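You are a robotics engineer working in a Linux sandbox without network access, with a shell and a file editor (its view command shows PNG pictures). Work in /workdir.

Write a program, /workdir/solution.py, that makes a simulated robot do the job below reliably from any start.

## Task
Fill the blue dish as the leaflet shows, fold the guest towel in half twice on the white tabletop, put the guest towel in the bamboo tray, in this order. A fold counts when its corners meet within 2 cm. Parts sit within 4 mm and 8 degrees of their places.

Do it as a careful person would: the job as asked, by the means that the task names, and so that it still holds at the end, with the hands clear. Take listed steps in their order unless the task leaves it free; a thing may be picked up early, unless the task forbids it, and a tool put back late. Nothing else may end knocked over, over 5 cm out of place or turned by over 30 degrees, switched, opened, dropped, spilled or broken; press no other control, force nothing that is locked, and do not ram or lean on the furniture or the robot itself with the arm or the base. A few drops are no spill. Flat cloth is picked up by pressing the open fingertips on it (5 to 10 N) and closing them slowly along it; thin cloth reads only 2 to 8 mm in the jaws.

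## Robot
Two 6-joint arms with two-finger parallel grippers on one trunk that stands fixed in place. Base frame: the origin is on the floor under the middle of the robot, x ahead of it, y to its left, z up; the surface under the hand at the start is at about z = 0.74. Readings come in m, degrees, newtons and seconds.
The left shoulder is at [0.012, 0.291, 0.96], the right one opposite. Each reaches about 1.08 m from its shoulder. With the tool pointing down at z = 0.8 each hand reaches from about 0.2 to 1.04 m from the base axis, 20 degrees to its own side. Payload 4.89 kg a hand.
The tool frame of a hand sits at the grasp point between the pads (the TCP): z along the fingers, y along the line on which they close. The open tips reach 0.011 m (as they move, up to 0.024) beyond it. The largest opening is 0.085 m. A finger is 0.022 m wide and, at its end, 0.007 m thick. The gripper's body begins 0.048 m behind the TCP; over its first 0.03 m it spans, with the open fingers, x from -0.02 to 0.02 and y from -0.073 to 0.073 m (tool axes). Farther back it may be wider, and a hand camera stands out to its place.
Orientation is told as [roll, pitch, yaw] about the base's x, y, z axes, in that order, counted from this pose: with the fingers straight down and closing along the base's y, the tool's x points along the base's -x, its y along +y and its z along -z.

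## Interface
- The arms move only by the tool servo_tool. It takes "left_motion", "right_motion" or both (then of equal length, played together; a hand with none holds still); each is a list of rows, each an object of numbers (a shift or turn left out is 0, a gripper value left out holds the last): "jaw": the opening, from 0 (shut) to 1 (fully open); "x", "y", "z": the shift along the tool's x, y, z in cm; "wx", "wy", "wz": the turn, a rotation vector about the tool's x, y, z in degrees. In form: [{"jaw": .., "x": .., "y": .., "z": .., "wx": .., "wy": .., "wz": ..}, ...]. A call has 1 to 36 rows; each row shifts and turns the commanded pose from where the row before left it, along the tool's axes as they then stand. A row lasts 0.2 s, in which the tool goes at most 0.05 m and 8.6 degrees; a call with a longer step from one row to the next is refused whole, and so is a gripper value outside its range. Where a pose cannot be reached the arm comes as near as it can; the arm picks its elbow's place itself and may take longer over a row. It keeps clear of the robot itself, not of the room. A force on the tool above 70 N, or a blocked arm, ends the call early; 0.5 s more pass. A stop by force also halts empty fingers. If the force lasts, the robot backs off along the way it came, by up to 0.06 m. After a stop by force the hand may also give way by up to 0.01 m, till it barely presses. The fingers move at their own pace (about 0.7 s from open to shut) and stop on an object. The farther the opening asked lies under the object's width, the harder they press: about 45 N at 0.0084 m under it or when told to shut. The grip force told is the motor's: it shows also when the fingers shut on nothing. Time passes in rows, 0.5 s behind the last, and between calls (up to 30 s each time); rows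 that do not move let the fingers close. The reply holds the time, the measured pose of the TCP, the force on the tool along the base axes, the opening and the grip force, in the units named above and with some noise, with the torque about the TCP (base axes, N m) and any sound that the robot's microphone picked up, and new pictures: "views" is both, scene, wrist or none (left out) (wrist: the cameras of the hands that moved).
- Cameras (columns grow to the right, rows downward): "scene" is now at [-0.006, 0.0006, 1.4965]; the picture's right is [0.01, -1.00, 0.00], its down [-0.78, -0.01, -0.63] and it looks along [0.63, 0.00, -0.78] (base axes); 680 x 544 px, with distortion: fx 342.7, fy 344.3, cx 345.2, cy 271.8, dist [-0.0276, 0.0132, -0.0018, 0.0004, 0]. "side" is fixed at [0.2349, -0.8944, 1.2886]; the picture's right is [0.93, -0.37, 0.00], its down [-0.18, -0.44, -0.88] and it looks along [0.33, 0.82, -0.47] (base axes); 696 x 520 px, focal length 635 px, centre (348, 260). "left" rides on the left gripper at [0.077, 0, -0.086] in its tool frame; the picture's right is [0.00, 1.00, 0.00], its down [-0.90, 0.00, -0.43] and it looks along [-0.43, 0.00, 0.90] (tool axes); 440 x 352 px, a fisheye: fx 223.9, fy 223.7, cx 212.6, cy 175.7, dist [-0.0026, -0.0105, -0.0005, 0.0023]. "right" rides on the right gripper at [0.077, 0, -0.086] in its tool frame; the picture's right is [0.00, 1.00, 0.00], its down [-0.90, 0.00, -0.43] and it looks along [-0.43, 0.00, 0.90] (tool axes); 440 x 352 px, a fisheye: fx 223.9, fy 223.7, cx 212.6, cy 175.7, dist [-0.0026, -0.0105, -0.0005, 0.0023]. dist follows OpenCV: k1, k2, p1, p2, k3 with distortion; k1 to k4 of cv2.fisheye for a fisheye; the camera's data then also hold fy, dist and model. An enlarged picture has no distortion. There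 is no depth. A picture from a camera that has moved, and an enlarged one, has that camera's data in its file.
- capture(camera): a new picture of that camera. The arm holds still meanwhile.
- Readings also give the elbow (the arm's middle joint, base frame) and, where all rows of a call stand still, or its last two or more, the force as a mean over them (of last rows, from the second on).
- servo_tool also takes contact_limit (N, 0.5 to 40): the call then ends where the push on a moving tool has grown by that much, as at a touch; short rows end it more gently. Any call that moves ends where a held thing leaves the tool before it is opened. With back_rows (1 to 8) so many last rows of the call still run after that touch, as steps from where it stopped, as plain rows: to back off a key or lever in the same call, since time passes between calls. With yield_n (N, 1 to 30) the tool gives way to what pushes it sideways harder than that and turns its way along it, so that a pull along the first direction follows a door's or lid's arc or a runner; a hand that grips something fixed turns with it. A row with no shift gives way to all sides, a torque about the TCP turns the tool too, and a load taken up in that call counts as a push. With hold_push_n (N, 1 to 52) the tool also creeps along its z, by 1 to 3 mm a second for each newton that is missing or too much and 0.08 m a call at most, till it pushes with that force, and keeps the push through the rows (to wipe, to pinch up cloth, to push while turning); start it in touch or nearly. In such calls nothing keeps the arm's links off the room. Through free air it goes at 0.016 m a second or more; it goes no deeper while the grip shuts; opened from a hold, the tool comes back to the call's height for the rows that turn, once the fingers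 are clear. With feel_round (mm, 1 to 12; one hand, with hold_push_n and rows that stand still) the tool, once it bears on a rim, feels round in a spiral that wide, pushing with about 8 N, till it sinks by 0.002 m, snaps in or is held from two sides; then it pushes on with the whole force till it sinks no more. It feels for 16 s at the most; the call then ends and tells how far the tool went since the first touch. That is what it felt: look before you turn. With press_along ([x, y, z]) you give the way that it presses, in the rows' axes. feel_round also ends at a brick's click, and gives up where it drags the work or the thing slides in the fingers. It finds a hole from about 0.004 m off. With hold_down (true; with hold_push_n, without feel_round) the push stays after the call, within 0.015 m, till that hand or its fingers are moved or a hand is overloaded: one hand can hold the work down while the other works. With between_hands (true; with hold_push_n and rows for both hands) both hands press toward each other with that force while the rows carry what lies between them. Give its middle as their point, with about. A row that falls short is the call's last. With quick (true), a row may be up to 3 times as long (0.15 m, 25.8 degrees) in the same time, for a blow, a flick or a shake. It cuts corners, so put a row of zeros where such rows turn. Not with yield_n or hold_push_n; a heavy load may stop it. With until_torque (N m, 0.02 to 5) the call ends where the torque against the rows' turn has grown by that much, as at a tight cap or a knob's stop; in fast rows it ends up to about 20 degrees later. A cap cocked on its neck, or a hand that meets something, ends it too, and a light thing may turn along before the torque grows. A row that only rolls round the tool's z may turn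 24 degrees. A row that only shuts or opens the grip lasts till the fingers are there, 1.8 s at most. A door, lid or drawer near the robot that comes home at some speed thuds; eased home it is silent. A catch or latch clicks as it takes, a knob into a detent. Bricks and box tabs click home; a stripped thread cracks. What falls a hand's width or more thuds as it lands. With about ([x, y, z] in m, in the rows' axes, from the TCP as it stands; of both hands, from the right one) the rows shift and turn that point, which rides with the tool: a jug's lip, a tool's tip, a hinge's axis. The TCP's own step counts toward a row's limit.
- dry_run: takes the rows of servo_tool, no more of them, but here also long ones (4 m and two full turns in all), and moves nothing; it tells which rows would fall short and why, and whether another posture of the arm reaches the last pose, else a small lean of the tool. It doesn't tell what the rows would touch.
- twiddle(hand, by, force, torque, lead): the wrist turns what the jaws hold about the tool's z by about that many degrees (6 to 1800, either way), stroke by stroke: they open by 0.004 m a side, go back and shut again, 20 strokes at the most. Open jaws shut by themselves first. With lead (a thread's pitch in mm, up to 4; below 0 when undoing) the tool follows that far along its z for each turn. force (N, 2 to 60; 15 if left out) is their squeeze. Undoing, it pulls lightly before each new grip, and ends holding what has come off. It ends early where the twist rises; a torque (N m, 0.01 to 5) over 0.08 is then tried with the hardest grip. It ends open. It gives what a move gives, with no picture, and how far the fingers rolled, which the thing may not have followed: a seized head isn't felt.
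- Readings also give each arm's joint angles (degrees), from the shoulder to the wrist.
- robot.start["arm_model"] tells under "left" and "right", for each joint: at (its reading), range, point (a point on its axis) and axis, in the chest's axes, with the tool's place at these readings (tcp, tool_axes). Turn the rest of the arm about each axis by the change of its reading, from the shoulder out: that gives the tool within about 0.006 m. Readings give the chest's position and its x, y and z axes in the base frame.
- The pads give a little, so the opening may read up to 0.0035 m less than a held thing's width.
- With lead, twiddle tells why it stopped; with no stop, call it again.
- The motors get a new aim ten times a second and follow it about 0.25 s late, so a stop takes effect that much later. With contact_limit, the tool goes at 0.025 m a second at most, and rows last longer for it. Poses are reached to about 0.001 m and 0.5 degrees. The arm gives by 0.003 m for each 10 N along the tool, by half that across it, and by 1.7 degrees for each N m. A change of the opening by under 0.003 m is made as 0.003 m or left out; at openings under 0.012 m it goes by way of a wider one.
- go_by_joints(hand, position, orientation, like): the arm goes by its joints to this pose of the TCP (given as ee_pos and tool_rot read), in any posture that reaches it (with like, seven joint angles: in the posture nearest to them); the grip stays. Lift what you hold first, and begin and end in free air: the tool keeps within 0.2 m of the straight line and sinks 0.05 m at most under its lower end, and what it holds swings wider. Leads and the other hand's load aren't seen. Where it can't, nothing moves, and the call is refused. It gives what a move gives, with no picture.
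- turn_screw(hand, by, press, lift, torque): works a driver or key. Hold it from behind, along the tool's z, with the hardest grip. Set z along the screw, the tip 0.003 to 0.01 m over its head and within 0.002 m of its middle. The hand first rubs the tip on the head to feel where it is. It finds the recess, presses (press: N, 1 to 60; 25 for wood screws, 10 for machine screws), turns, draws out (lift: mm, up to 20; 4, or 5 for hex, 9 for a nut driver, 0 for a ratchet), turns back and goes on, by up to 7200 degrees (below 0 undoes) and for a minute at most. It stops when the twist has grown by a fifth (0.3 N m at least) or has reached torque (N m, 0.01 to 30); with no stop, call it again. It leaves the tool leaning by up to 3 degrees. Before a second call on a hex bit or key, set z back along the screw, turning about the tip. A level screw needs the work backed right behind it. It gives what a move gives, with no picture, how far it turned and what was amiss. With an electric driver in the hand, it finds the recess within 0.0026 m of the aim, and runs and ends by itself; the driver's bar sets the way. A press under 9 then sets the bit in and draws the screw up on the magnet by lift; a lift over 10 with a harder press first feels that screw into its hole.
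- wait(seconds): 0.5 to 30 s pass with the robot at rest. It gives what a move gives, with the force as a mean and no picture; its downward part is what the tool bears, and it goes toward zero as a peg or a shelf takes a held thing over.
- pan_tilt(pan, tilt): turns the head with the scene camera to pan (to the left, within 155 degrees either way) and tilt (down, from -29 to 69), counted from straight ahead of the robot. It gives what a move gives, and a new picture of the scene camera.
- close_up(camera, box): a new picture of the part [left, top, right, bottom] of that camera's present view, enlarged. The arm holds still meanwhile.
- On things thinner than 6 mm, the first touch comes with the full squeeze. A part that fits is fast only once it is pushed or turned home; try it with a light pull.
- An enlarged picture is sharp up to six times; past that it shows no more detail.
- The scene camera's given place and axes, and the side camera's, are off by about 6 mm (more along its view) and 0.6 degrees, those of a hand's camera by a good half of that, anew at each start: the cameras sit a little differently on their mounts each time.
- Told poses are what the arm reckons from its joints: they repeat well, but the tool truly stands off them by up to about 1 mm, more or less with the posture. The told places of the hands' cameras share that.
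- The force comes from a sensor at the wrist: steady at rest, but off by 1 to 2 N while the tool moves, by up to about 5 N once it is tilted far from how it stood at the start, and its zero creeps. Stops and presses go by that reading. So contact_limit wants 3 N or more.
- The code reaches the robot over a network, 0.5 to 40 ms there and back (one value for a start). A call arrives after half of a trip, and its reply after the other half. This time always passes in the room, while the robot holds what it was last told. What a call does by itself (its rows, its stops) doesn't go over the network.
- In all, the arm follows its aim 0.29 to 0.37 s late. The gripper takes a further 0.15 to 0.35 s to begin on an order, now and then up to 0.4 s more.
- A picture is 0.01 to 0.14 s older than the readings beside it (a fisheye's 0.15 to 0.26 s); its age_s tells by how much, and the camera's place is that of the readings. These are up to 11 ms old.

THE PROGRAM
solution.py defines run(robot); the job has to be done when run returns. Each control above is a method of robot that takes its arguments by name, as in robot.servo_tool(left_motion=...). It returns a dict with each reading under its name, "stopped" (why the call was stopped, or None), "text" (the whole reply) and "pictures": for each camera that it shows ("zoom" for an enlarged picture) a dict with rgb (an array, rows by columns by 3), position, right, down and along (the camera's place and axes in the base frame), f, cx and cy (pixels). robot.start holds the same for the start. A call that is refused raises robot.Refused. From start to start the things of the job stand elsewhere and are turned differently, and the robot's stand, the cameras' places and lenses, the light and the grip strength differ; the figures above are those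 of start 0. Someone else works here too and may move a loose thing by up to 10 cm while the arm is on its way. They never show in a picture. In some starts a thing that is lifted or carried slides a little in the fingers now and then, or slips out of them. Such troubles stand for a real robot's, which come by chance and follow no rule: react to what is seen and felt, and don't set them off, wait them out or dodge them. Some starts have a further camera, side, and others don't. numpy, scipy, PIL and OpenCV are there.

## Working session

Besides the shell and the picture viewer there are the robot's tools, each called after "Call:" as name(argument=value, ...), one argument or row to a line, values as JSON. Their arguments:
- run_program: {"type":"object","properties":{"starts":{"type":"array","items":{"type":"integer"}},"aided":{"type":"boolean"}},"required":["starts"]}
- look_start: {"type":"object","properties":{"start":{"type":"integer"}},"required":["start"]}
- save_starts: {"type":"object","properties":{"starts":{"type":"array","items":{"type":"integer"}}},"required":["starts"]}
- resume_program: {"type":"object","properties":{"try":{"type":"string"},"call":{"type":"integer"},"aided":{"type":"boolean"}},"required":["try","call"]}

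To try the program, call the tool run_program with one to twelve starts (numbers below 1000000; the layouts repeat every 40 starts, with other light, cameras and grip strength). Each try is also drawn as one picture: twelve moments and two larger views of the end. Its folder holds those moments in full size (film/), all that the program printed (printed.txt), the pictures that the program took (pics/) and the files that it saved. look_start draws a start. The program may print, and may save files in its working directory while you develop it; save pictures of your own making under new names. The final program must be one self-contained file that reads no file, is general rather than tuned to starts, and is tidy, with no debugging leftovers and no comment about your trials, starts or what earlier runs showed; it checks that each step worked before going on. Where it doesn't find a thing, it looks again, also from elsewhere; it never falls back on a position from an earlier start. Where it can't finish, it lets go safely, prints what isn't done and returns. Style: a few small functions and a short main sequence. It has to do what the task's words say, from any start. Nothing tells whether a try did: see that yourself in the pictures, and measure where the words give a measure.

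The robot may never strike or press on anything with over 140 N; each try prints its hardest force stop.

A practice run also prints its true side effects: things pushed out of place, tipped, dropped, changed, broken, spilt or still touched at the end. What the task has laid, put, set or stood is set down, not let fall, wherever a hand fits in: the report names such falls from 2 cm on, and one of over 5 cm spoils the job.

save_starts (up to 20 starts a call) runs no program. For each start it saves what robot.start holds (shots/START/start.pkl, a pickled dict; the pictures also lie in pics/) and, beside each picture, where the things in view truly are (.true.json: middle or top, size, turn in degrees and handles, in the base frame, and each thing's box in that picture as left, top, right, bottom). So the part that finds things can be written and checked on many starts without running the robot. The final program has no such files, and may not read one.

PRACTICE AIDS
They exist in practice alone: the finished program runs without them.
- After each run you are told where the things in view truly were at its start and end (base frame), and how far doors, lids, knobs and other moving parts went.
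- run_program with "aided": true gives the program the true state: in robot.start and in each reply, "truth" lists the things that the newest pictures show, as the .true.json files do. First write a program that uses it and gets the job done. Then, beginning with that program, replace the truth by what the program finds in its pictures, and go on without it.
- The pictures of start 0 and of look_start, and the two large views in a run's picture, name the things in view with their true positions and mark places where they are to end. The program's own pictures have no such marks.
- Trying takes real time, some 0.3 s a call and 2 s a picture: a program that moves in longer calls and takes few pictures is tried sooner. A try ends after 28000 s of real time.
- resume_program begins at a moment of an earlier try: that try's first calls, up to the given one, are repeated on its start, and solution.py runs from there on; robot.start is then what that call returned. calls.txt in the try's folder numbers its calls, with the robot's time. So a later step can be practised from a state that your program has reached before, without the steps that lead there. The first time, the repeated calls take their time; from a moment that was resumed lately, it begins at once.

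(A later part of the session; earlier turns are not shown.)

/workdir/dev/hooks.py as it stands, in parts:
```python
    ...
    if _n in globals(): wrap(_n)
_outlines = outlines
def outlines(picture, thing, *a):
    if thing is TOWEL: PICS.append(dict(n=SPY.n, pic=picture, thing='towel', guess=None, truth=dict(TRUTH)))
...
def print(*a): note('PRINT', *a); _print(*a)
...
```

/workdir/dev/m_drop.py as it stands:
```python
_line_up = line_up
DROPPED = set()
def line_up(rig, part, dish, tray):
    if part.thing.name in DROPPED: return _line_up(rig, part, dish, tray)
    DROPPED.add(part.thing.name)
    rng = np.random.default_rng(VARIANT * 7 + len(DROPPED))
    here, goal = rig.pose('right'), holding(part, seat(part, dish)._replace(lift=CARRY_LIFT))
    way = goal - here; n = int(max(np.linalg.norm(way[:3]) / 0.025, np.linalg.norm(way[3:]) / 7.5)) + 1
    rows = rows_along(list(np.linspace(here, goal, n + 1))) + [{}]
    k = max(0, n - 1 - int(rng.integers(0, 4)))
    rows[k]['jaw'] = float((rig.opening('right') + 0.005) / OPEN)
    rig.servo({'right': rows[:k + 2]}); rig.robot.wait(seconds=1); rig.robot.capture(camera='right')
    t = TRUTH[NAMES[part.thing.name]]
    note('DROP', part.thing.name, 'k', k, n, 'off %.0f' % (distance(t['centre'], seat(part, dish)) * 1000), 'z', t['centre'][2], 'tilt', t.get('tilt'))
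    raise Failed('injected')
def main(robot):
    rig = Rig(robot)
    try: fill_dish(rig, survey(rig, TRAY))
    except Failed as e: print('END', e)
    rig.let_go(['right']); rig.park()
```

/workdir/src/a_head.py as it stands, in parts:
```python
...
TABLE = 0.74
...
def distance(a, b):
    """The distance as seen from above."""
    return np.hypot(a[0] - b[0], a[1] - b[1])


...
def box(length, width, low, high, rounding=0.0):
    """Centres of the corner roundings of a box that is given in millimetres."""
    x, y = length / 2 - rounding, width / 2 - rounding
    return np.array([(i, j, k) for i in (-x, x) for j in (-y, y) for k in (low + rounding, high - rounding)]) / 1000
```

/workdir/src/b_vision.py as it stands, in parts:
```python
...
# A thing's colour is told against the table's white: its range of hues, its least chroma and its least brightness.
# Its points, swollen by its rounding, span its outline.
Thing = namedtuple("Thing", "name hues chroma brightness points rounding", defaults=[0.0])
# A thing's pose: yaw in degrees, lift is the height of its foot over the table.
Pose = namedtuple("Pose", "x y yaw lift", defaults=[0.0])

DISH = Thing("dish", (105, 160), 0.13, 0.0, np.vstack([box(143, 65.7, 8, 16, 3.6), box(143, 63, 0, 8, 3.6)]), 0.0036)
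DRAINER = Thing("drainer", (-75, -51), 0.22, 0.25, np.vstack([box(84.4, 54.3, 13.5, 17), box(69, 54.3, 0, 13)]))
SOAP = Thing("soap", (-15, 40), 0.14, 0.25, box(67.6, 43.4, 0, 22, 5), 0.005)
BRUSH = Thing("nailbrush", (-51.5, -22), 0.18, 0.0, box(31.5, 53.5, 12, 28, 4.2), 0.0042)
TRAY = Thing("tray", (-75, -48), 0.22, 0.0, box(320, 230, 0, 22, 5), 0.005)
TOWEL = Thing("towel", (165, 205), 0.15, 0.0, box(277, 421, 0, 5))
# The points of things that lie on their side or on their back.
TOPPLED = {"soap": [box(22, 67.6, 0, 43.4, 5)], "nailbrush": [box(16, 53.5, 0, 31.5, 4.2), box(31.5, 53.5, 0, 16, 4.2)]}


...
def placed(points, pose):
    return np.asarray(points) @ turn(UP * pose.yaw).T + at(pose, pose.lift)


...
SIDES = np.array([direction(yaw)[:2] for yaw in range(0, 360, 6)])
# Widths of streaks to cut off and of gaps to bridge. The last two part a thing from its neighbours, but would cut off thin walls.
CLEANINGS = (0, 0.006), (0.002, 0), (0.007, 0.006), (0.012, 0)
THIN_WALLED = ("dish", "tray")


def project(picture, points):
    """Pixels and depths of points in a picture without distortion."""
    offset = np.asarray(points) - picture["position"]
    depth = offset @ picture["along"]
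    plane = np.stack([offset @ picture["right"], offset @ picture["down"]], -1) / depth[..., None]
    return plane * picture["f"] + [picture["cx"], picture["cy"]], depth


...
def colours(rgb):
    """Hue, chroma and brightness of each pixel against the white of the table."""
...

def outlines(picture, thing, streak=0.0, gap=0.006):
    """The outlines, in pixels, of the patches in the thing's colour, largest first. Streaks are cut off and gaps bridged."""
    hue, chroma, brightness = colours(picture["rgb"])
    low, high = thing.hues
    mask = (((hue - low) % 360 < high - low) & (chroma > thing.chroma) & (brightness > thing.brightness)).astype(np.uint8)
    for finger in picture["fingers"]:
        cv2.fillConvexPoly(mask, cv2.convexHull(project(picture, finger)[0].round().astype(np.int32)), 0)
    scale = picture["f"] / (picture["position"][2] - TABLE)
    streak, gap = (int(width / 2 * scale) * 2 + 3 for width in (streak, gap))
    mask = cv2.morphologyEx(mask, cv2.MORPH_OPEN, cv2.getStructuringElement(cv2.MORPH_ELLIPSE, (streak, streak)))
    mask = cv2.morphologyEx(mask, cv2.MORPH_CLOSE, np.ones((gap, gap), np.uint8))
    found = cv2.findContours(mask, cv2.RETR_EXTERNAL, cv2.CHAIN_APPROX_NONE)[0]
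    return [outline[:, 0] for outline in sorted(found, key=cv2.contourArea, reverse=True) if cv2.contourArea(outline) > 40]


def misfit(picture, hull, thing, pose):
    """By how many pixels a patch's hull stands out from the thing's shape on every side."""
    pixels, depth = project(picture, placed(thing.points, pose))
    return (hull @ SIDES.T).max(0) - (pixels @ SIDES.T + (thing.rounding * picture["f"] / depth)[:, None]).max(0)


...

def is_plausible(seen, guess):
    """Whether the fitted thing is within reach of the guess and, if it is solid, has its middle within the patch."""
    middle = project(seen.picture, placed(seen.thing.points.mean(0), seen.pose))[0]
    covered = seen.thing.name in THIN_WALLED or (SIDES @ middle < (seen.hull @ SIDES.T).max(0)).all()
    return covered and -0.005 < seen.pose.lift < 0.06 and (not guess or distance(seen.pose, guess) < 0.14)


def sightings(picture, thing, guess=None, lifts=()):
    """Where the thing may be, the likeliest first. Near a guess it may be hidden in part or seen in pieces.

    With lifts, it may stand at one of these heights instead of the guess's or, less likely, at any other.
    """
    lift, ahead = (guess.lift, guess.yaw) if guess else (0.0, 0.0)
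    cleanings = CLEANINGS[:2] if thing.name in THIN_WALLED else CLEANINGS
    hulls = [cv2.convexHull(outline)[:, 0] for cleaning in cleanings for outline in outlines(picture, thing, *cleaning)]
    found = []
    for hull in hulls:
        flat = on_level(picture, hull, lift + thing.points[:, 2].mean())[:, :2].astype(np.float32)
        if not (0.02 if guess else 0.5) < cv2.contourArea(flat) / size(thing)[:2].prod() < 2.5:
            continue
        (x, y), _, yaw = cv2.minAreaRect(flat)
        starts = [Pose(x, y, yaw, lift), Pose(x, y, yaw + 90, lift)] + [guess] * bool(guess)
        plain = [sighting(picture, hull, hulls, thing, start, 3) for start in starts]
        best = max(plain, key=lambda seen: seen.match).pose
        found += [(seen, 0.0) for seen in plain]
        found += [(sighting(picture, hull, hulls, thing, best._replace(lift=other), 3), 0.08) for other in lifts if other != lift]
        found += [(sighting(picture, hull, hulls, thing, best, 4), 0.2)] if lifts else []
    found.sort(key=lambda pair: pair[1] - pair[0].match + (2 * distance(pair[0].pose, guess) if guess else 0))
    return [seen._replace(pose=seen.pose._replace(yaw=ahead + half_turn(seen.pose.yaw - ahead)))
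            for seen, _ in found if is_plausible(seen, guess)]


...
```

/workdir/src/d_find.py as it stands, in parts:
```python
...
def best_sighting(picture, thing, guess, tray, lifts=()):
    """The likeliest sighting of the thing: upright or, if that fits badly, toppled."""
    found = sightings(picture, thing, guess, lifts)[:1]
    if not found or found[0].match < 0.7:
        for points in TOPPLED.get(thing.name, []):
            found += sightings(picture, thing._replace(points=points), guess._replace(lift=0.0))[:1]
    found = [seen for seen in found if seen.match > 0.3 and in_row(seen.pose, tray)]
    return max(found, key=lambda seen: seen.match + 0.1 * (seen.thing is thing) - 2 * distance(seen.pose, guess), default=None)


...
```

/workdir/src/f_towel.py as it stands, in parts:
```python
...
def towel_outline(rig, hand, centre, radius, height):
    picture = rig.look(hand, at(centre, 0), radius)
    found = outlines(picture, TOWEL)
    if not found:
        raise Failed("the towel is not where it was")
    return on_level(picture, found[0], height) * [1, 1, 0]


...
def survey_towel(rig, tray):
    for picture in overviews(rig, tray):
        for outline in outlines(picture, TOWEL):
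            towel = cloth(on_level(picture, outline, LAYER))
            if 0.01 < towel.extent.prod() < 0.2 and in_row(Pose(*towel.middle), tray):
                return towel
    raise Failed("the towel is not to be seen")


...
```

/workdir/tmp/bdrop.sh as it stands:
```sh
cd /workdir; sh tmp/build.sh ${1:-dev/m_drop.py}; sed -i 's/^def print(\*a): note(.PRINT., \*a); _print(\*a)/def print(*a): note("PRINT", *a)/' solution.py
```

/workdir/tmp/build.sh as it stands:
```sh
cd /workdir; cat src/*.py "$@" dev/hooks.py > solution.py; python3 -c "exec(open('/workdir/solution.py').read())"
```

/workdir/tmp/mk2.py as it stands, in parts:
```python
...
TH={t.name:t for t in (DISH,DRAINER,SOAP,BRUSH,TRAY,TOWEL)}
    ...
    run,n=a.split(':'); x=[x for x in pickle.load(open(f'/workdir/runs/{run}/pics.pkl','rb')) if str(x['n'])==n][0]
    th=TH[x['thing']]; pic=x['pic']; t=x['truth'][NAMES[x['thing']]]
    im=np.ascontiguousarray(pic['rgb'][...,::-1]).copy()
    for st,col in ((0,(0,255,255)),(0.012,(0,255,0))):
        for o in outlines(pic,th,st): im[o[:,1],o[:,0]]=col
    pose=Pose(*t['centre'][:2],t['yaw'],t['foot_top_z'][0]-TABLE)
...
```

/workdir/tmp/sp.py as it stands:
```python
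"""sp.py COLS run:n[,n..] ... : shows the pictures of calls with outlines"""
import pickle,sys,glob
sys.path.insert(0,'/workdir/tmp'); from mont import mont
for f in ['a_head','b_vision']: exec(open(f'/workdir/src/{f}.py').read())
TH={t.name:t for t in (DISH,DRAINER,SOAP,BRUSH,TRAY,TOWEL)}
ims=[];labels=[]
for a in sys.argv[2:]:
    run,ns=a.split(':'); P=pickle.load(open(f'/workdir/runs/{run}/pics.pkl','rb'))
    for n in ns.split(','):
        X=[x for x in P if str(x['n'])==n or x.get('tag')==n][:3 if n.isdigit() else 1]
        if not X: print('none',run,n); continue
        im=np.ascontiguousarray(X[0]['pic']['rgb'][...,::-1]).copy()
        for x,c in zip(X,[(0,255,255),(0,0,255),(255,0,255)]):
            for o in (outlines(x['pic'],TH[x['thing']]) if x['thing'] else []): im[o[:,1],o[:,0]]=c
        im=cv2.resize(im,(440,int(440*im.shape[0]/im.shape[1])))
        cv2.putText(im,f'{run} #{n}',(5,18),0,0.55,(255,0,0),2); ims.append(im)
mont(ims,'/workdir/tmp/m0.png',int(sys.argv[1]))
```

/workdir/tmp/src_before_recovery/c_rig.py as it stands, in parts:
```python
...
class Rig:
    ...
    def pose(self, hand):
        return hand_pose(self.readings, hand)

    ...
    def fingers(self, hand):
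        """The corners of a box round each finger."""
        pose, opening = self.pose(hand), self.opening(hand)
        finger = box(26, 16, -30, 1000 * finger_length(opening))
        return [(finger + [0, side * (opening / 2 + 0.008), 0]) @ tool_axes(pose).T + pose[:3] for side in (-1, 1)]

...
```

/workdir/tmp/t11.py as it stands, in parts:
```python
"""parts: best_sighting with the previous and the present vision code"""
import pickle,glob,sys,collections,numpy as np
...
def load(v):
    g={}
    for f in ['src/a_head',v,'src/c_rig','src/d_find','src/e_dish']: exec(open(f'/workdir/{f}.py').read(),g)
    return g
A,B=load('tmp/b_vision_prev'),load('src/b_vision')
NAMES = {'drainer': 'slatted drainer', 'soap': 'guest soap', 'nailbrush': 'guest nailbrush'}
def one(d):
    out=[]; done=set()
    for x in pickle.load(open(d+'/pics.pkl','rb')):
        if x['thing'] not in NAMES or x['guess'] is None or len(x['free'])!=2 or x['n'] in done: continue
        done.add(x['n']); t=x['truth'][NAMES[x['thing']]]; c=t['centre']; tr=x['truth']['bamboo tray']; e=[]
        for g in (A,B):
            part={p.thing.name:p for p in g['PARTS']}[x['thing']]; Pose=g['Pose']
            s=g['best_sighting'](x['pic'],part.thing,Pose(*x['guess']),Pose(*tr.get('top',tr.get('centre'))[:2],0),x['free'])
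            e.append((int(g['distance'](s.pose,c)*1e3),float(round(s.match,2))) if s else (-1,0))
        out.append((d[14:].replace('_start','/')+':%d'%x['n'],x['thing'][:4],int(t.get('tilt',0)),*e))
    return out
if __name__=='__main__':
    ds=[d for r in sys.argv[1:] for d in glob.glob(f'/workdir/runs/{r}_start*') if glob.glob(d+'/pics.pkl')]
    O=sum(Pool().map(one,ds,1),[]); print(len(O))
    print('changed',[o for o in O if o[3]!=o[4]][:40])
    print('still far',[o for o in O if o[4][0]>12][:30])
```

```bash
cd /workdir; awk '{n=substr($1,2)+0} n>=180 && n<=232' runs/023_start96/log.txt | grep -v "pick begin\|PRINT\|put_aside FAILED" | cut -c1-100 | head -44; python3 tmp/sp.py 4 023_start96:187,189,191,196
```

```text
#180 t349 DROP nailbrush k 10 13 off 61 z 0.756 tilt 90
#180 t349 set_down FAILED injected
#185 t355   see dish tilt0 err(1.1 0.8 0.3 l0.0) m0.97 l0.0
#187 t356   see nailbrush tilt90 err(-73.1 71.1 16.9 l0.0) m0.33 l0.0
#187 t356   see nailbrush tilt90 err(-76.3 79.4 5.7 l0.0) m0.48 l0.0
#187 t356   see nailbrush tilt90 err(-68.7 56.0 -17.0 l0.0) m0.43 l0.0
#189 t359   see nailbrush tilt90 err(-108.7 81.9 -57.0 l0.0) m0.35 l0.0
#189 t359   see nailbrush tilt90 err(-110.9 81.0 80.8 l0.0) m0.47 l0.0
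#189 t359   see nailbrush tilt90 err(-59.0 98.6 58.9 l0.0) m0.41 l0.0
#191 t363   see nailbrush tilt90 err(-109.6 81.6 -60.3 l5.0) m0.42 l5.0
#191 t363   see nailbrush tilt90 err(-104.8 101.9 77.8 l0.0) m0.32 l0.0
#191 t363   see nailbrush tilt90 err(-107.8 85.2 -67.2 l0.0) m0.28 l0.0
#196 t372   see nailbrush tilt90 err(4.1 -5.3 -11.7 l0.0) m0.49 l0.0
#196 t372   see nailbrush tilt90 err(3.5 -4.6 0.3 l0.0) m0.80 l0.0
#196 t372   see nailbrush tilt90 err(2.7 0.1 -9.1 l0.0) m0.35 l0.0
#196 t372 put_aside begin
#201 t387   felt 43.9 of 46.0, tips 22.9 [-0.6, 0.7, -0.5]
#203 t391 pick end R [ 0.717 -0.407  0.826] w 85.3 54.1
#205 t402   felt 55.6 of 69.1, tips 13.5 [-0.4, 0.2, 0.7]
#208 t407 put_aside end R [ 0.735 -0.446  0.805] w 85.3 85.3
#210 t410   see dish tilt0 err(0.6 0.7 0.1 l0.0) m0.99 l0.0
#212 t415   see nailbrush tilt180 err(-1.3 -3.6 -0.7 l0.0) m0.49 l0.0
#212 t415   see nailbrush tilt180 err(-0.6 -7.3 -0.1 l0.0) m0.54 l0.0
#212 t415   see nailbrush tilt180 err(-0.4 0.3 -0.0 l0.0) m0.78 l0.0
#214 t417   see nailbrush tilt180 err(0.1 -3.3 0.9 l0.0) m0.48 l0.0
#214 t417   see nailbrush tilt180 err(-1.7 -8.0 -2.5 l0.0) m0.61 l0.0
#214 t417   see nailbrush tilt180 err(-0.7 -0.1 0.2 l0.0) m0.76 l0.0
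#214 t417 put_aside begin
#219 t433   felt 43.6 of 46.0, tips 6.9 [-0.4, 0.4, 0.5]
#221 t437 pick end R [ 0.734 -0.433  0.81 ] w 85.3 54.1
#223 t450   felt 35.3 of 52.4, tips 17.1 [0.6, -0.1, 0.4]
#226 t455 put_aside end R [ 0.744 -0.44   0.808] w 85.3 85.3
#228 t458   see dish tilt0 err(0.6 0.8 0.2 l0.0) m0.98 l0.0
#230 t460   see nailbrush tilt90 err(0.8 1.9 1.0 l0.0) m0.46 l0.0
#230 t460   see nailbrush tilt90 err(0.9 6.0 0.8 l0.0) m0.94 l0.0
#230 t460   see nailbrush tilt90 err(1.0 -1.7 0.7 l0.0) m0.50 l0.0
#230 t460 put_aside begin
```

View /workdir/tmp/m0.png

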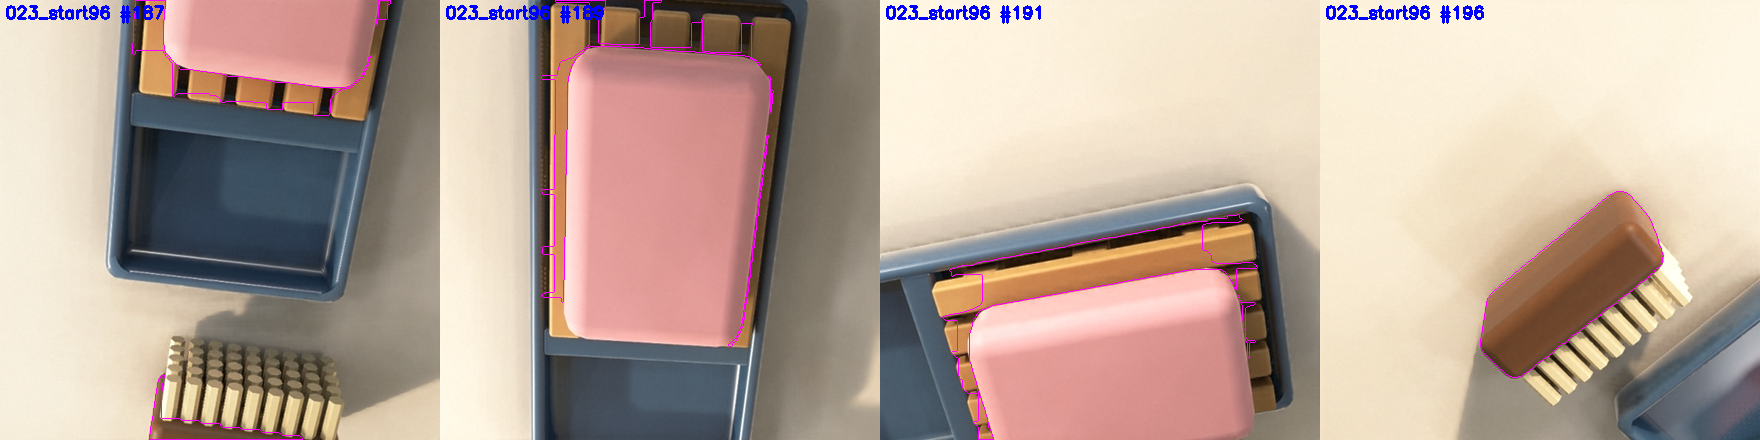

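```bash
cd /workdir; python3 - <<'E'
s=open('src/b_vision.py').read()
a=s.index('def outlines('); b=s.index('def misfit(')
s=s[:a]+'''def silhouette(picture, points):
    """The pixels that a convex body with these corners covers."""
    corners = cv2.convexHull(project(picture, points)[0].round().astype(np.int32))
    return cv2.fillConvexPoly(np.zeros(picture["rgb"].shape[:2], np.uint8), corners, 1) > 0


def colour_mask(picture, thing):
    """The pixels in the thing's colour, but for those of the fingers."""
    hue, chroma, brightness = colours(picture["rgb"])
    low, high = thing.hues
    mask = ((hue - low) % 360 < high - low) & (chroma > thing.chroma) & (brightness > thing.brightness)
    for finger in picture["fingers"]:
        mask &= ~silhouette(picture, finger)
    return mask.astype(np.uint8)


def outlines(picture, thing, streak=0.0, gap=0.006):
    """The outlines, in pixels, of the patches in the thing's colour, largest first. Streaks are cut off and gaps bridged."""
    scale = picture["f"] / (picture["position"][2] - TABLE)
    streak, gap = (int(width / 2 * scale) * 2 + 3 for width in (streak, gap))
    mask = cv2.morphologyEx(colour_mask(picture, thing), cv2.MORPH_OPEN, cv2.getStructuringElement(cv2.MORPH_ELLIPSE, (streak, streak)))
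    mask = cv2.morphologyEx(mask, cv2.MORPH_CLOSE, np.ones((gap, gap), np.uint8))
    found = cv2.findContours(mask, cv2.RETR_EXTERNAL, cv2.CHAIN_APPROX_NONE)[0]
    return [outline[:, 0] for outline in sorted(found, key=cv2.contourArea, reverse=True) if cv2.contourArea(outline) > 40]


'''+s[b:]
open('src/b_vision.py','w').write(s)
E
cat > tmp/t12.py <<'E'
"""fill of true and false part sightings (previous vision code finds them)"""
import pickle,glob,sys,collections,numpy as np
from multiprocessing import Pool
def load(v):
    g={}
    for f in ['src/a_head',v,'src/c_rig','src/d_find','src/e_dish']: exec(open(f'/workdir/{f}.py').read(),g)
    return g
A,B=load('tmp/b_vision_prev'),load('src/b_vision')
NAMES = {'drainer': 'slatted drainer', 'soap': 'guest soap', 'nailbrush': 'guest nailbrush'}
def one(d):
    out=[]; done=set(); g=A; Pose=g['Pose']
    for x in pickle.load(open(d+'/pics.pkl','rb')):
        if x['thing'] not in NAMES or x['n'] in done: continue
        done.add(x['n']); t=x['truth'][NAMES[x['thing']]]; c=t['centre']; tr=x['truth']['bamboo tray']; tray=Pose(*tr.get('top',tr.get('centre'))[:2],0)
        th={p.thing.name:p.thing for p in g['PARTS']}[x['thing']]; pic=x['pic']
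        kind='survey' if not x['guess'] else 'held' if len(x['free'])==1 else 'hover'
        if kind=='hover': s=g['best_sighting'](pic,th,Pose(*x['guess']),tray,x['free'])
        else: s=([s for s in g['sightings'](pic,th,x['guess'] and Pose(*x['guess']),x['free']) if g['in_row'](s.pose,tray)]+[None])[0]
        if not s: continue
        sil=B['silhouette'](pic,g['placed'](s.thing.points,s.pose)); fill=B['colour_mask'](pic,th)[sil].mean() if sil.any() else 0
        out.append((x['thing'],kind,bool(g['distance'](s.pose,c)<(.035 if kind=='survey' else .02)),float(round(fill,2)),d[14:].replace('_start','/')+':%d'%x['n'],float(round(s.match,2))))
    return out
if __name__=='__main__':
    ds=[d for r in sys.argv[1:] for d in glob.glob(f'/workdir/runs/{r}_start*') if glob.glob(d+'/pics.pkl')]
    R=collections.defaultdict(list)
    for o in sum(Pool().map(one,ds,1),[]): R[o[:3]].append(o[3:])
    for k in sorted(R): L=sorted(R[k],reverse=not k[2]); print(k,len(L),'median',L[len(L)//2][0],L[:5])
E
OMP_NUM_THREADS=1 timeout 575 python3 tmp/t12.py 016 018 022 023 024
```

```text
('drainer', 'held', False) 1 median 0.69 [(0.69, '024/127:208', 0.52)]
('drainer', 'held', True) 53 median 0.83 [(0.64, '023/93:45', 0.47), (0.69, '022/83:49', 0.48), (0.73, '016/19:29', 0.75), (0.76, '018/59:42', 0.84), (0.78, '024/120:28', 0.83)]
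('drainer', 'hover', False) 37 median 0.3 [(0.7, '016/14:35', 0.48), (0.31, '024/127:177', 0.42), (0.31, '024/127:170', 0.36), (0.3, '024/127:91', 0.4), (0.3, '024/127:89', 0.4)]
('drainer', 'hover', True) 192 median 0.92 [(0.61, '024/86:34', 0.47), (0.65, '022/83:38', 0.38), (0.67, '024/127:36', 0.45), (0.7, '024/127:201', 0.43), (0.7, '024/127:38', 0.44)]
('drainer', 'survey', False) 8 median 0.52 [(0.52, '024/127:87', 0.61), (0.52, '024/127:43', 0.62), (0.52, '024/127:197', 0.61), (0.52, '024/127:175', 0.61), (0.52, '024/127:153', 0.61)]
('drainer', 'survey', True) 50 median 0.84 [(0.77, '018/13:17', 0.78), (0.78, '016/13:17', 0.78), (0.79, '018/17:17', 0.81), (0.8, '016/17:17', 0.82), (0.8, '018/51:17', 0.8)]
('nailbrush', 'held', True) 61 median 1.0 [(0.77, '016/19:79', 0.7), (0.89, '018/41:76', 0.77), (0.9, '018/59:88', 0.74), (0.91, '024/120:74', 0.72), (0.94, '016/15:126', 0.75)]
('nailbrush', 'hover', False) 8 median 0.21 [(0.32, '023/93:134', 0.53), (0.31, '023/96:189', 0.47), (0.29, '023/96:191', 0.42), (0.25, '023/93:150', 0.44), (0.21, '023/93:154', 0.32)]
('nailbrush', 'hover', True) 227 median 1.0 [(0.07, '023/88:165', 0.59), (0.08, '023/88:167', 0.52), (0.12, '023/96:214', 0.76), (0.17, '023/96:212', 0.78), (0.23, '022/83:128', 0.51)]
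('nailbrush', 'survey', False) 1 median 0.98 [(0.98, '016/10:123', 0.87)]
('nailbrush', 'survey', True) 64 median 1.0 [(0.34, '023/96:194', 0.77), (0.62, '016/17:134', 0.67), (0.65, '023/93:212', 0.67), (0.67, '022/83:147', 0.78), (0.67, '023/93:157', 0.68)]
('soap', 'held', True) 62 median 1.0 [(0.88, '018/7:51', 0.81), (0.88, '018/7:55', 0.66), (0.91, '024/86:86', 0.76), (0.92, '018/7:53', 0.64), (0.93, '023/85:142', 0.79)]
('soap', 'hover', False) 2 median 0.45 [(0.88, '022/83:82', 0.53), (0.45, '016/15:62', 0.36)]
('soap', 'hover', True) 280 median 1.0 [(0.75, '022/84:94', 0.46), (0.89, '023/96:116', 0.55), (0.91, '016/12:48', 0.86), (0.91, '023/82:134', 0.95), (0.91, '023/96:109', 0.56)]
('soap', 'survey', False) 8 median 1.0 [(1.0, '024/92:121', 0.91), (1.0, '024/122:104', 0.93), (1.0, '024/121:92', 0.84), (1.0, '023/85:224', 0.88), (1.0, '022/90:227', 0.86)]
('soap', 'survey', True) 85 median 1.0 [(0.94, '023/96:112', 0.75), (0.95, '023/94:91', 0.82), (0.95, '024/86:73', 0.9), (0.99, '023/96:267', 0.87), (1.0, '016/10:65', 0.99)]
```

```bash
cd /workdir; python3 - <<'E'
def sub(f,a,b):
    s=open(f).read(); assert s.count(a)==1,(f,a,s.count(a)); open(f,'w').write(s.replace(a,b))
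sub('src/a_head.py','''# Its points, swollen by its rounding, span its outline.
Thing = namedtuple("Thing", "name hues chroma brightness points rounding", defaults=[0.0])''','''# Its points, swollen by its rounding, span its outline. Of a hollow thing, only the rim is sure to show that colour.
Thing = namedtuple("Thing", "name hues chroma brightness points rounding hollow", defaults=[0.0, False])''')
sub('src/a_head.py','box(143, 63, 0, 8, 3.6)]), 0.0036)','box(143, 63, 0, 8, 3.6)]), 0.0036, hollow=True)')
sub('src/a_head.py','box(320, 230, 0, 22, 5), 0.005)','box(320, 230, 0, 22, 5), 0.005, hollow=True)')
sub('src/a_head.py','''# The points of things that lie on their side or on their back.
TOPPLED = {"soap": [box(22, 67.6, 0, 43.4, 5)], "nailbrush": [box(16, 53.5, 0, 31.5, 4.2), box(31.5, 53.5, 0, 16, 4.2)]}
''','''# The things as they look on their side or on their back.
TOPPLED = (SOAP._replace(points=box(22, 67.6, 0, 43.4, 5)),
           BRUSH._replace(points=box(16, 53.5, 0, 31.5, 4.2)),
           BRUSH._replace(points=box(31.5, 53.5, 0, 16, 4.2), hollow=True))
''')
sub('src/d_find.py','''        for points in TOPPLED.get(thing.name, []):
            found += sightings(picture, thing._replace(points=points), guess._replace(lift=0.0))[:1]
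''','''        for toppled in TOPPLED:
            if toppled.name == thing.name:
                found += sightings(picture, toppled, guess._replace(lift=0.0))[:1]
''')
sub('src/b_vision.py','THIN_WALLED = ("dish", "tray")\n','')
sub('src/b_vision.py','but would cut off thin walls.','but would cut off a rim.')
s=open('src/b_vision.py').read()
a=s.index('def outlines('); b=s.index('def misfit(')
s=s[:a]+'''def outlines(picture, mask, streak=0.0, gap=0.006):
    """The outlines, in pixels, of a mask's patches, largest first. Streaks are cut off and gaps bridged."""
    scale = picture["f"] / (picture["position"][2] - TABLE)
    streak, gap = (int(width / 2 * scale) * 2 + 3 for width in (streak, gap))
    mask = cv2.morphologyEx(mask, cv2.MORPH_OPEN, cv2.getStructuringElement(cv2.MORPH_ELLIPSE, (streak, streak)))
    mask = cv2.morphologyEx(mask, cv2.MORPH_CLOSE, np.ones((gap, gap), np.uint8))
    found = cv2.findContours(mask, cv2.RETR_EXTERNAL, cv2.CHAIN_APPROX_NONE)[0]
    return [outline[:, 0] for outline in sorted(found, key=cv2.contourArea, reverse=True) if cv2.contourArea(outline) > 40]


'''+s[b:]
a=s.index('def is_plausible('); b=s.index('def sightings(')
s=s[:a]+'''def is_plausible(seen, mask, guess):
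    """Whether the fitted thing lies near the guess and, unless it is hollow, shows its colour over much of its shape."""
    if not -0.005 < seen.pose.lift < 0.06 or distance(seen.pose, guess) > 0.14:
        return False
    pixels = mask[silhouette(seen.picture, placed(seen.thing.points, seen.pose))]
    return seen.thing.hollow or pixels.sum() > 0.45 * pixels.size


'''+s[b:]
open('src/b_vision.py','w').write(s)
sub('src/b_vision.py','''    cleanings = CLEANINGS[:2] if thing.name in THIN_WALLED else CLEANINGS
    hulls = [cv2.convexHull(outline)[:, 0] for cleaning in cleanings for outline in outlines(picture, thing, *cleaning)]
''','''    mask, cleanings = colour_mask(picture, thing), CLEANINGS[:2] if thing.hollow else CLEANINGS
    hulls = [cv2.convexHull(outline)[:, 0] for cleaning in cleanings for outline in outlines(picture, mask, *cleaning)]
''')
sub('src/b_vision.py','if is_plausible(seen, guess)]','if not guess or is_plausible(seen, mask, guess)]')
sub('src/f_towel.py','found = outlines(picture, TOWEL)','found = outlines(picture, colour_mask(picture, TOWEL))')
sub('src/f_towel.py','for outline in outlines(picture, TOWEL):','for outline in outlines(picture, colour_mask(picture, TOWEL)):')
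sub('dev/hooks.py','''_outlines = outlines
def outlines(picture, thing, *a):''','''_outlines = colour_mask
def colour_mask(picture, thing, *a):''')
for f,a in (('tmp/sp.py',"outlines(x['pic'],TH[x['thing']])"),('tmp/mk2.py','outlines(pic,th,st)')):
    sub(f,a,a.replace("TH[x['thing']]","colour_mask(x['pic'],TH[x['thing']])").replace('pic,th,st','pic,colour_mask(pic,th),st'))
E
sed -i "s/print('changed',\[o for o in O if o\[3\]!=o\[4\]\]/print('changed',[o for o in O if o[3]!=o[4] and not (o[0].startswith('024\/127') and 0<=o[4][0]<5)]/" tmp/t11.py
OMP_NUM_THREADS=1 timeout 570 python3 tmp/t11.py 022 023 024
```

```text
478
changed [('023/93:152', 'nail', 78, (91, 0.4), (-1, 0)), ('023/85:34', 'drai', 0, (67, 0.34), (18, 0.37)), ('023/96:187', 'nail', 90, (88, 0.43), (110, 0.48))]
still far [('022/83:38', 'drai', 15, (16, 0.38), (16, 0.38)), ('022/83:82', 'soap', 180, (20, 0.53), (20, 0.53)), ('022/83:128', 'nail', 111, (19, 0.51), (19, 0.51)), ('022/83:140', 'nail', 111, (16, 0.39), (16, 0.39)), ('022/83:142', 'nail', 111, (16, 0.47), (16, 0.47)), ('023/93:132', 'nail', 78, (46, 0.32), (46, 0.32)), ('023/93:134', 'nail', 78, (42, 0.53), (42, 0.53)), ('023/93:150', 'nail', 78, (110, 0.44), (110, 0.44)), ('023/93:154', 'nail', 78, (98, 0.32), (98, 0.32)), ('023/85:34', 'drai', 0, (67, 0.34), (18, 0.37)), ('023/85:36', 'drai', 0, (16, 0.56), (16, 0.56)), ('023/96:187', 'nail', 90, (88, 0.43), (110, 0.48)), ('023/96:189', 'nail', 90, (137, 0.47), (137, 0.47)), ('023/96:191', 'nail', 90, (136, 0.42), (136, 0.42)), ('024/86:34', 'drai', 0, (19, 0.47), (19, 0.47))]Traceback (most recent call last):
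  File "<stdin>", line 3, in <module>
  File "<stdin>", line 2, in sub
AssertionError: ('src/a_head.py', '# Its points, swollen by its rounding, span its outline.\nThing = namedtuple("Thing", "name hues chroma brightness points rounding", defaults=[0.0])', 0)
```

```bash
cd /workdir; grep -n -B3 -A14 '^Thing = ' src/*.py | cat -A | cut -c1-200 | head -30; grep -n "TOPPLED\|THIN_WALLED" src/*.py | cut -c1-140; wc -l src/*.py
```

```text
src/b_vision.py-3-$
src/b_vision.py-4-# A thing's colour is told against the table's white: its range of hues, its least chroma and its least brightness.$
src/b_vision.py-5-# Its points, swollen by its rounding, span its outline.$
src/b_vision.py:6:Thing = namedtuple("Thing", "name hues chroma brightness points rounding", defaults=[0.0])$
src/b_vision.py-7-# A thing's pose: yaw in degrees, lift is the height of its foot over the table.$
src/b_vision.py-8-Pose = namedtuple("Pose", "x y yaw lift", defaults=[0.0])$
src/b_vision.py-9-$
src/b_vision.py-10-DISH = Thing("dish", (105, 160), 0.13, 0.0, np.vstack([box(143, 65.7, 8, 16, 3.6), box(143, 63, 0, 8, 3.6)]), 0.0036)$
src/b_vision.py-11-DRAINER = Thing("drainer", (-75, -51), 0.22, 0.25, np.vstack([box(84.4, 54.3, 13.5, 17), box(69, 54.3, 0, 13)]))$
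src/b_vision.py-12-SOAP = Thing("soap", (-15, 40), 0.14, 0.25, box(67.6, 43.4, 0, 22, 5), 0.005)$
src/b_vision.py-13-BRUSH = Thing("nailbrush", (-51.5, -22), 0.18, 0.0, box(31.5, 53.5, 12, 28, 4.2), 0.0042)$
src/b_vision.py-14-TRAY = Thing("tray", (-75, -48), 0.22, 0.0, box(320, 230, 0, 22, 5), 0.005)$
src/b_vision.py-15-TOWEL = Thing("towel", (165, 205), 0.15, 0.0, box(277, 421, 0, 5))$
src/b_vision.py-16-# The points of things that lie on their side or on their back.$
src/b_vision.py-17-TOPPLED = {"soap": [box(22, 67.6, 0, 43.4, 5)], "nailbrush": [box(16, 53.5, 0, 31.5, 4.2), box(31.5, 53.5, 0, 16, 4.2)]}$
src/b_vision.py-18-$
src/b_vision.py-19-$
src/b_vision.py-20-def size(thing):$
src/b_vision.py:17:TOPPLED = {"soap": [box(22, 67.6, 0, 43.4, 5)], "nailbrush": [box(16, 53.5, 0, 31.5, 4.2), box(31.5, 53.5, 0, 16, 4.2)]}
src/b_vision.py:39:THIN_WALLED = ("dish", "tray")
src/b_vision.py:122:    covered = seen.thing.name in THIN_WALLED or (SIDES @ middle < (seen.hull @ SIDES.T).max(0)).all()
src/b_vision.py:132:    cleanings = CLEANINGS[:2] if thing.name in THIN_WALLED else CLEANINGS
src/d_find.py:43:        for points in TOPPLED.get(thing.name, []):
   55 src/a_head.py
  183 src/b_vision.py
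  154 src/c_rig.py
   88 src/d_find.py
  153 src/e_dish.py
  227 src/f_towel.py
   18 src/g_main.py
  878 total
```

```bash
cd /workdir; set -e; python3 - <<'E'
def sub(f,a,b):
    s=open(f).read(); assert s.count(a)==1,(f,a,s.count(a)); open(f,'w').write(s.replace(a,b))
V='src/b_vision.py'
sub(V,'''# Its points, swollen by its rounding, span its outline.
Thing = namedtuple("Thing", "name hues chroma brightness points rounding", defaults=[0.0])''','''# Its points, swollen by its rounding, span its outline. Of a hollow thing, only the rim is sure to show that colour.
Thing = namedtuple("Thing", "name hues chroma brightness points rounding hollow", defaults=[0.0, False])''')
sub(V,'box(143, 63, 0, 8, 3.6)]), 0.0036)','box(143, 63, 0, 8, 3.6)]), 0.0036, hollow=True)')
sub(V,'box(320, 230, 0, 22, 5), 0.005)','box(320, 230, 0, 22, 5), 0.005, hollow=True)')
sub(V,'''# The points of things that lie on their side or on their back.
TOPPLED = {"soap": [box(22, 67.6, 0, 43.4, 5)], "nailbrush": [box(16, 53.5, 0, 31.5, 4.2), box(31.5, 53.5, 0, 16, 4.2)]}
''','''# The things as they look on their side or on their back.
TOPPLED = (SOAP._replace(points=box(22, 67.6, 0, 43.4, 5)),
           BRUSH._replace(points=box(16, 53.5, 0, 31.5, 4.2)),
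           BRUSH._replace(points=box(31.5, 53.5, 0, 16, 4.2), hollow=True))
''')
sub('src/d_find.py','''        for points in TOPPLED.get(thing.name, []):
            found += sightings(picture, thing._replace(points=points), guess._replace(lift=0.0))[:1]
''','''        for toppled in TOPPLED:
            if toppled.name == thing.name:
                found += sightings(picture, toppled, guess._replace(lift=0.0))[:1]
''')
sub(V,'THIN_WALLED = ("dish", "tray")\n','')
sub(V,'but would cut off thin walls.','but would cut off a rim.')
s=open(V).read()
a=s.index('def outlines('); b=s.index('def misfit(')
s=s[:a]+'''def outlines(picture, mask, streak=0.0, gap=0.006):
    """The outlines, in pixels, of a mask's patches, largest first. Streaks are cut off and gaps bridged."""
    scale = picture["f"] / (picture["position"][2] - TABLE)
    streak, gap = (int(width / 2 * scale) * 2 + 3 for width in (streak, gap))
    mask = cv2.morphologyEx(mask, cv2.MORPH_OPEN, cv2.getStructuringElement(cv2.MORPH_ELLIPSE, (streak, streak)))
    mask = cv2.morphologyEx(mask, cv2.MORPH_CLOSE, np.ones((gap, gap), np.uint8))
    found = cv2.findContours(mask, cv2.RETR_EXTERNAL, cv2.CHAIN_APPROX_NONE)[0]
    return [outline[:, 0] for outline in sorted(found, key=cv2.contourArea, reverse=True) if cv2.contourArea(outline) > 40]


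'''+s[b:]
a=s.index('def is_plausible('); b=s.index('def sightings(')
s=s[:a]+'''def is_plausible(seen, mask, guess):
    """Whether the fitted thing lies near the guess and, unless it is hollow, shows its colour over much of its shape."""
    if not -0.005 < seen.pose.lift < 0.06 or distance(seen.pose, guess) > 0.14:
        return False
    pixels = mask[silhouette(seen.picture, placed(seen.thing.points, seen.pose))]
    return seen.thing.hollow or pixels.sum() > 0.45 * pixels.size


'''+s[b:]
open(V,'w').write(s)
sub(V,'''    cleanings = CLEANINGS[:2] if thing.name in THIN_WALLED else CLEANINGS
    hulls = [cv2.convexHull(outline)[:, 0] for cleaning in cleanings for outline in outlines(picture, thing, *cleaning)]
''','''    mask, cleanings = colour_mask(picture, thing), CLEANINGS[:2] if thing.hollow else CLEANINGS
    hulls = [cv2.convexHull(outline)[:, 0] for cleaning in cleanings for outline in outlines(picture, mask, *cleaning)]
''')
sub(V,'if is_plausible(seen, guess)]','if not guess or is_plausible(seen, mask, guess)]')
sub('src/f_towel.py','found = outlines(picture, TOWEL)','found = outlines(picture, colour_mask(picture, TOWEL))')
sub('src/f_towel.py','for outline in outlines(picture, TOWEL):','for outline in outlines(picture, colour_mask(picture, TOWEL)):')
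sub('dev/hooks.py','''_outlines = outlines
def outlines(picture, thing, *a):''','''_outlines = colour_mask
def colour_mask(picture, thing, *a):''')
for f,a in (('tmp/sp.py',"outlines(x['pic'],TH[x['thing']])"),('tmp/mk2.py','outlines(pic,th,st)')):
    sub(f,a,a.replace("TH[x['thing']]","colour_mask(x['pic'],TH[x['thing']])").replace('pic,th,st','pic,colour_mask(pic,th),st'))
E
OMP_NUM_THREADS=1 timeout 570 python3 tmp/t11.py 022 023 024
```

```text
multiprocessing.pool.RemoteTraceback: 
"""
Traceback (most recent call last):
  File "/workdir/tmp/t11.py", line 17, in one
    s=g['best_sighting'](x['pic'],part.thing,Pose(*x['guess']),Pose(*tr.get('top',tr.get('centre'))[:2],0),x['free'])
  File "<string>", line 44, in best_sighting
AttributeError: 'str' object has no attribute 'name'
"""

The above exception was the direct cause of the following exception:

Traceback (most recent call last):
  File "/workdir/tmp/t11.py", line 23, in <module>
    O=sum(Pool().map(one,ds,1),[]); print(len(O))
          ~~~~~~~~~~^^^^^^^^^^
AttributeError: 'str' object has no attribute 'name'
```

```bash
cd /workdir; sed '/^import pickle, functools/,$d' solution.py > tmp/prev.py; python3 - <<'E'
s=open('tmp/t11.py').read()
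s=s.replace("A,B=load('tmp/b_vision_prev'),load('src/b_vision')","A={}; exec(open('/workdir/tmp/prev.py').read(),A); B=load('src/b_vision')")
open('tmp/t11.py','w').write(s)
E
OMP_NUM_THREADS=1 timeout 570 python3 tmp/t11.py 022 023 024
```

```text
478
changed [('022/83:128', 'nail', 111, (19, 0.51), (6, 0.34)), ('022/83:140', 'nail', 111, (16, 0.39), (9, 0.36)), ('022/83:142', 'nail', 111, (16, 0.47), (12, 0.36)), ('023/93:132', 'nail', 78, (46, 0.32), (3, 0.38)), ('023/93:134', 'nail', 78, (42, 0.53), (50, 0.42)), ('023/93:150', 'nail', 78, (110, 0.44), (96, 0.32)), ('023/93:152', 'nail', 78, (91, 0.4), (-1, 0)), ('023/85:34', 'drai', 0, (67, 0.34), (40, 0.39)), ('023/96:189', 'nail', 90, (137, 0.47), (114, 0.41)), ('023/96:191', 'nail', 90, (136, 0.42), (-1, 0))]
still far [('022/83:38', 'drai', 15, (16, 0.38), (16, 0.38)), ('022/83:82', 'soap', 180, (20, 0.53), (20, 0.53)), ('023/93:134', 'nail', 78, (42, 0.53), (50, 0.42)), ('023/93:150', 'nail', 78, (110, 0.44), (96, 0.32)), ('023/93:154', 'nail', 78, (98, 0.32), (98, 0.32)), ('023/85:34', 'drai', 0, (67, 0.34), (40, 0.39)), ('023/85:36', 'drai', 0, (16, 0.56), (16, 0.56)), ('023/96:187', 'nail', 90, (88, 0.43), (88, 0.43)), ('023/96:189', 'nail', 90, (137, 0.47), (114, 0.41)), ('024/86:34', 'drai', 0, (19, 0.47), (19, 0.47))]
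```

```bash
cd /workdir; sh tmp/bdrop.sh; rm -rf tmp/src_024b; cp -r src tmp/src_024b
```

```text
(no output)
```

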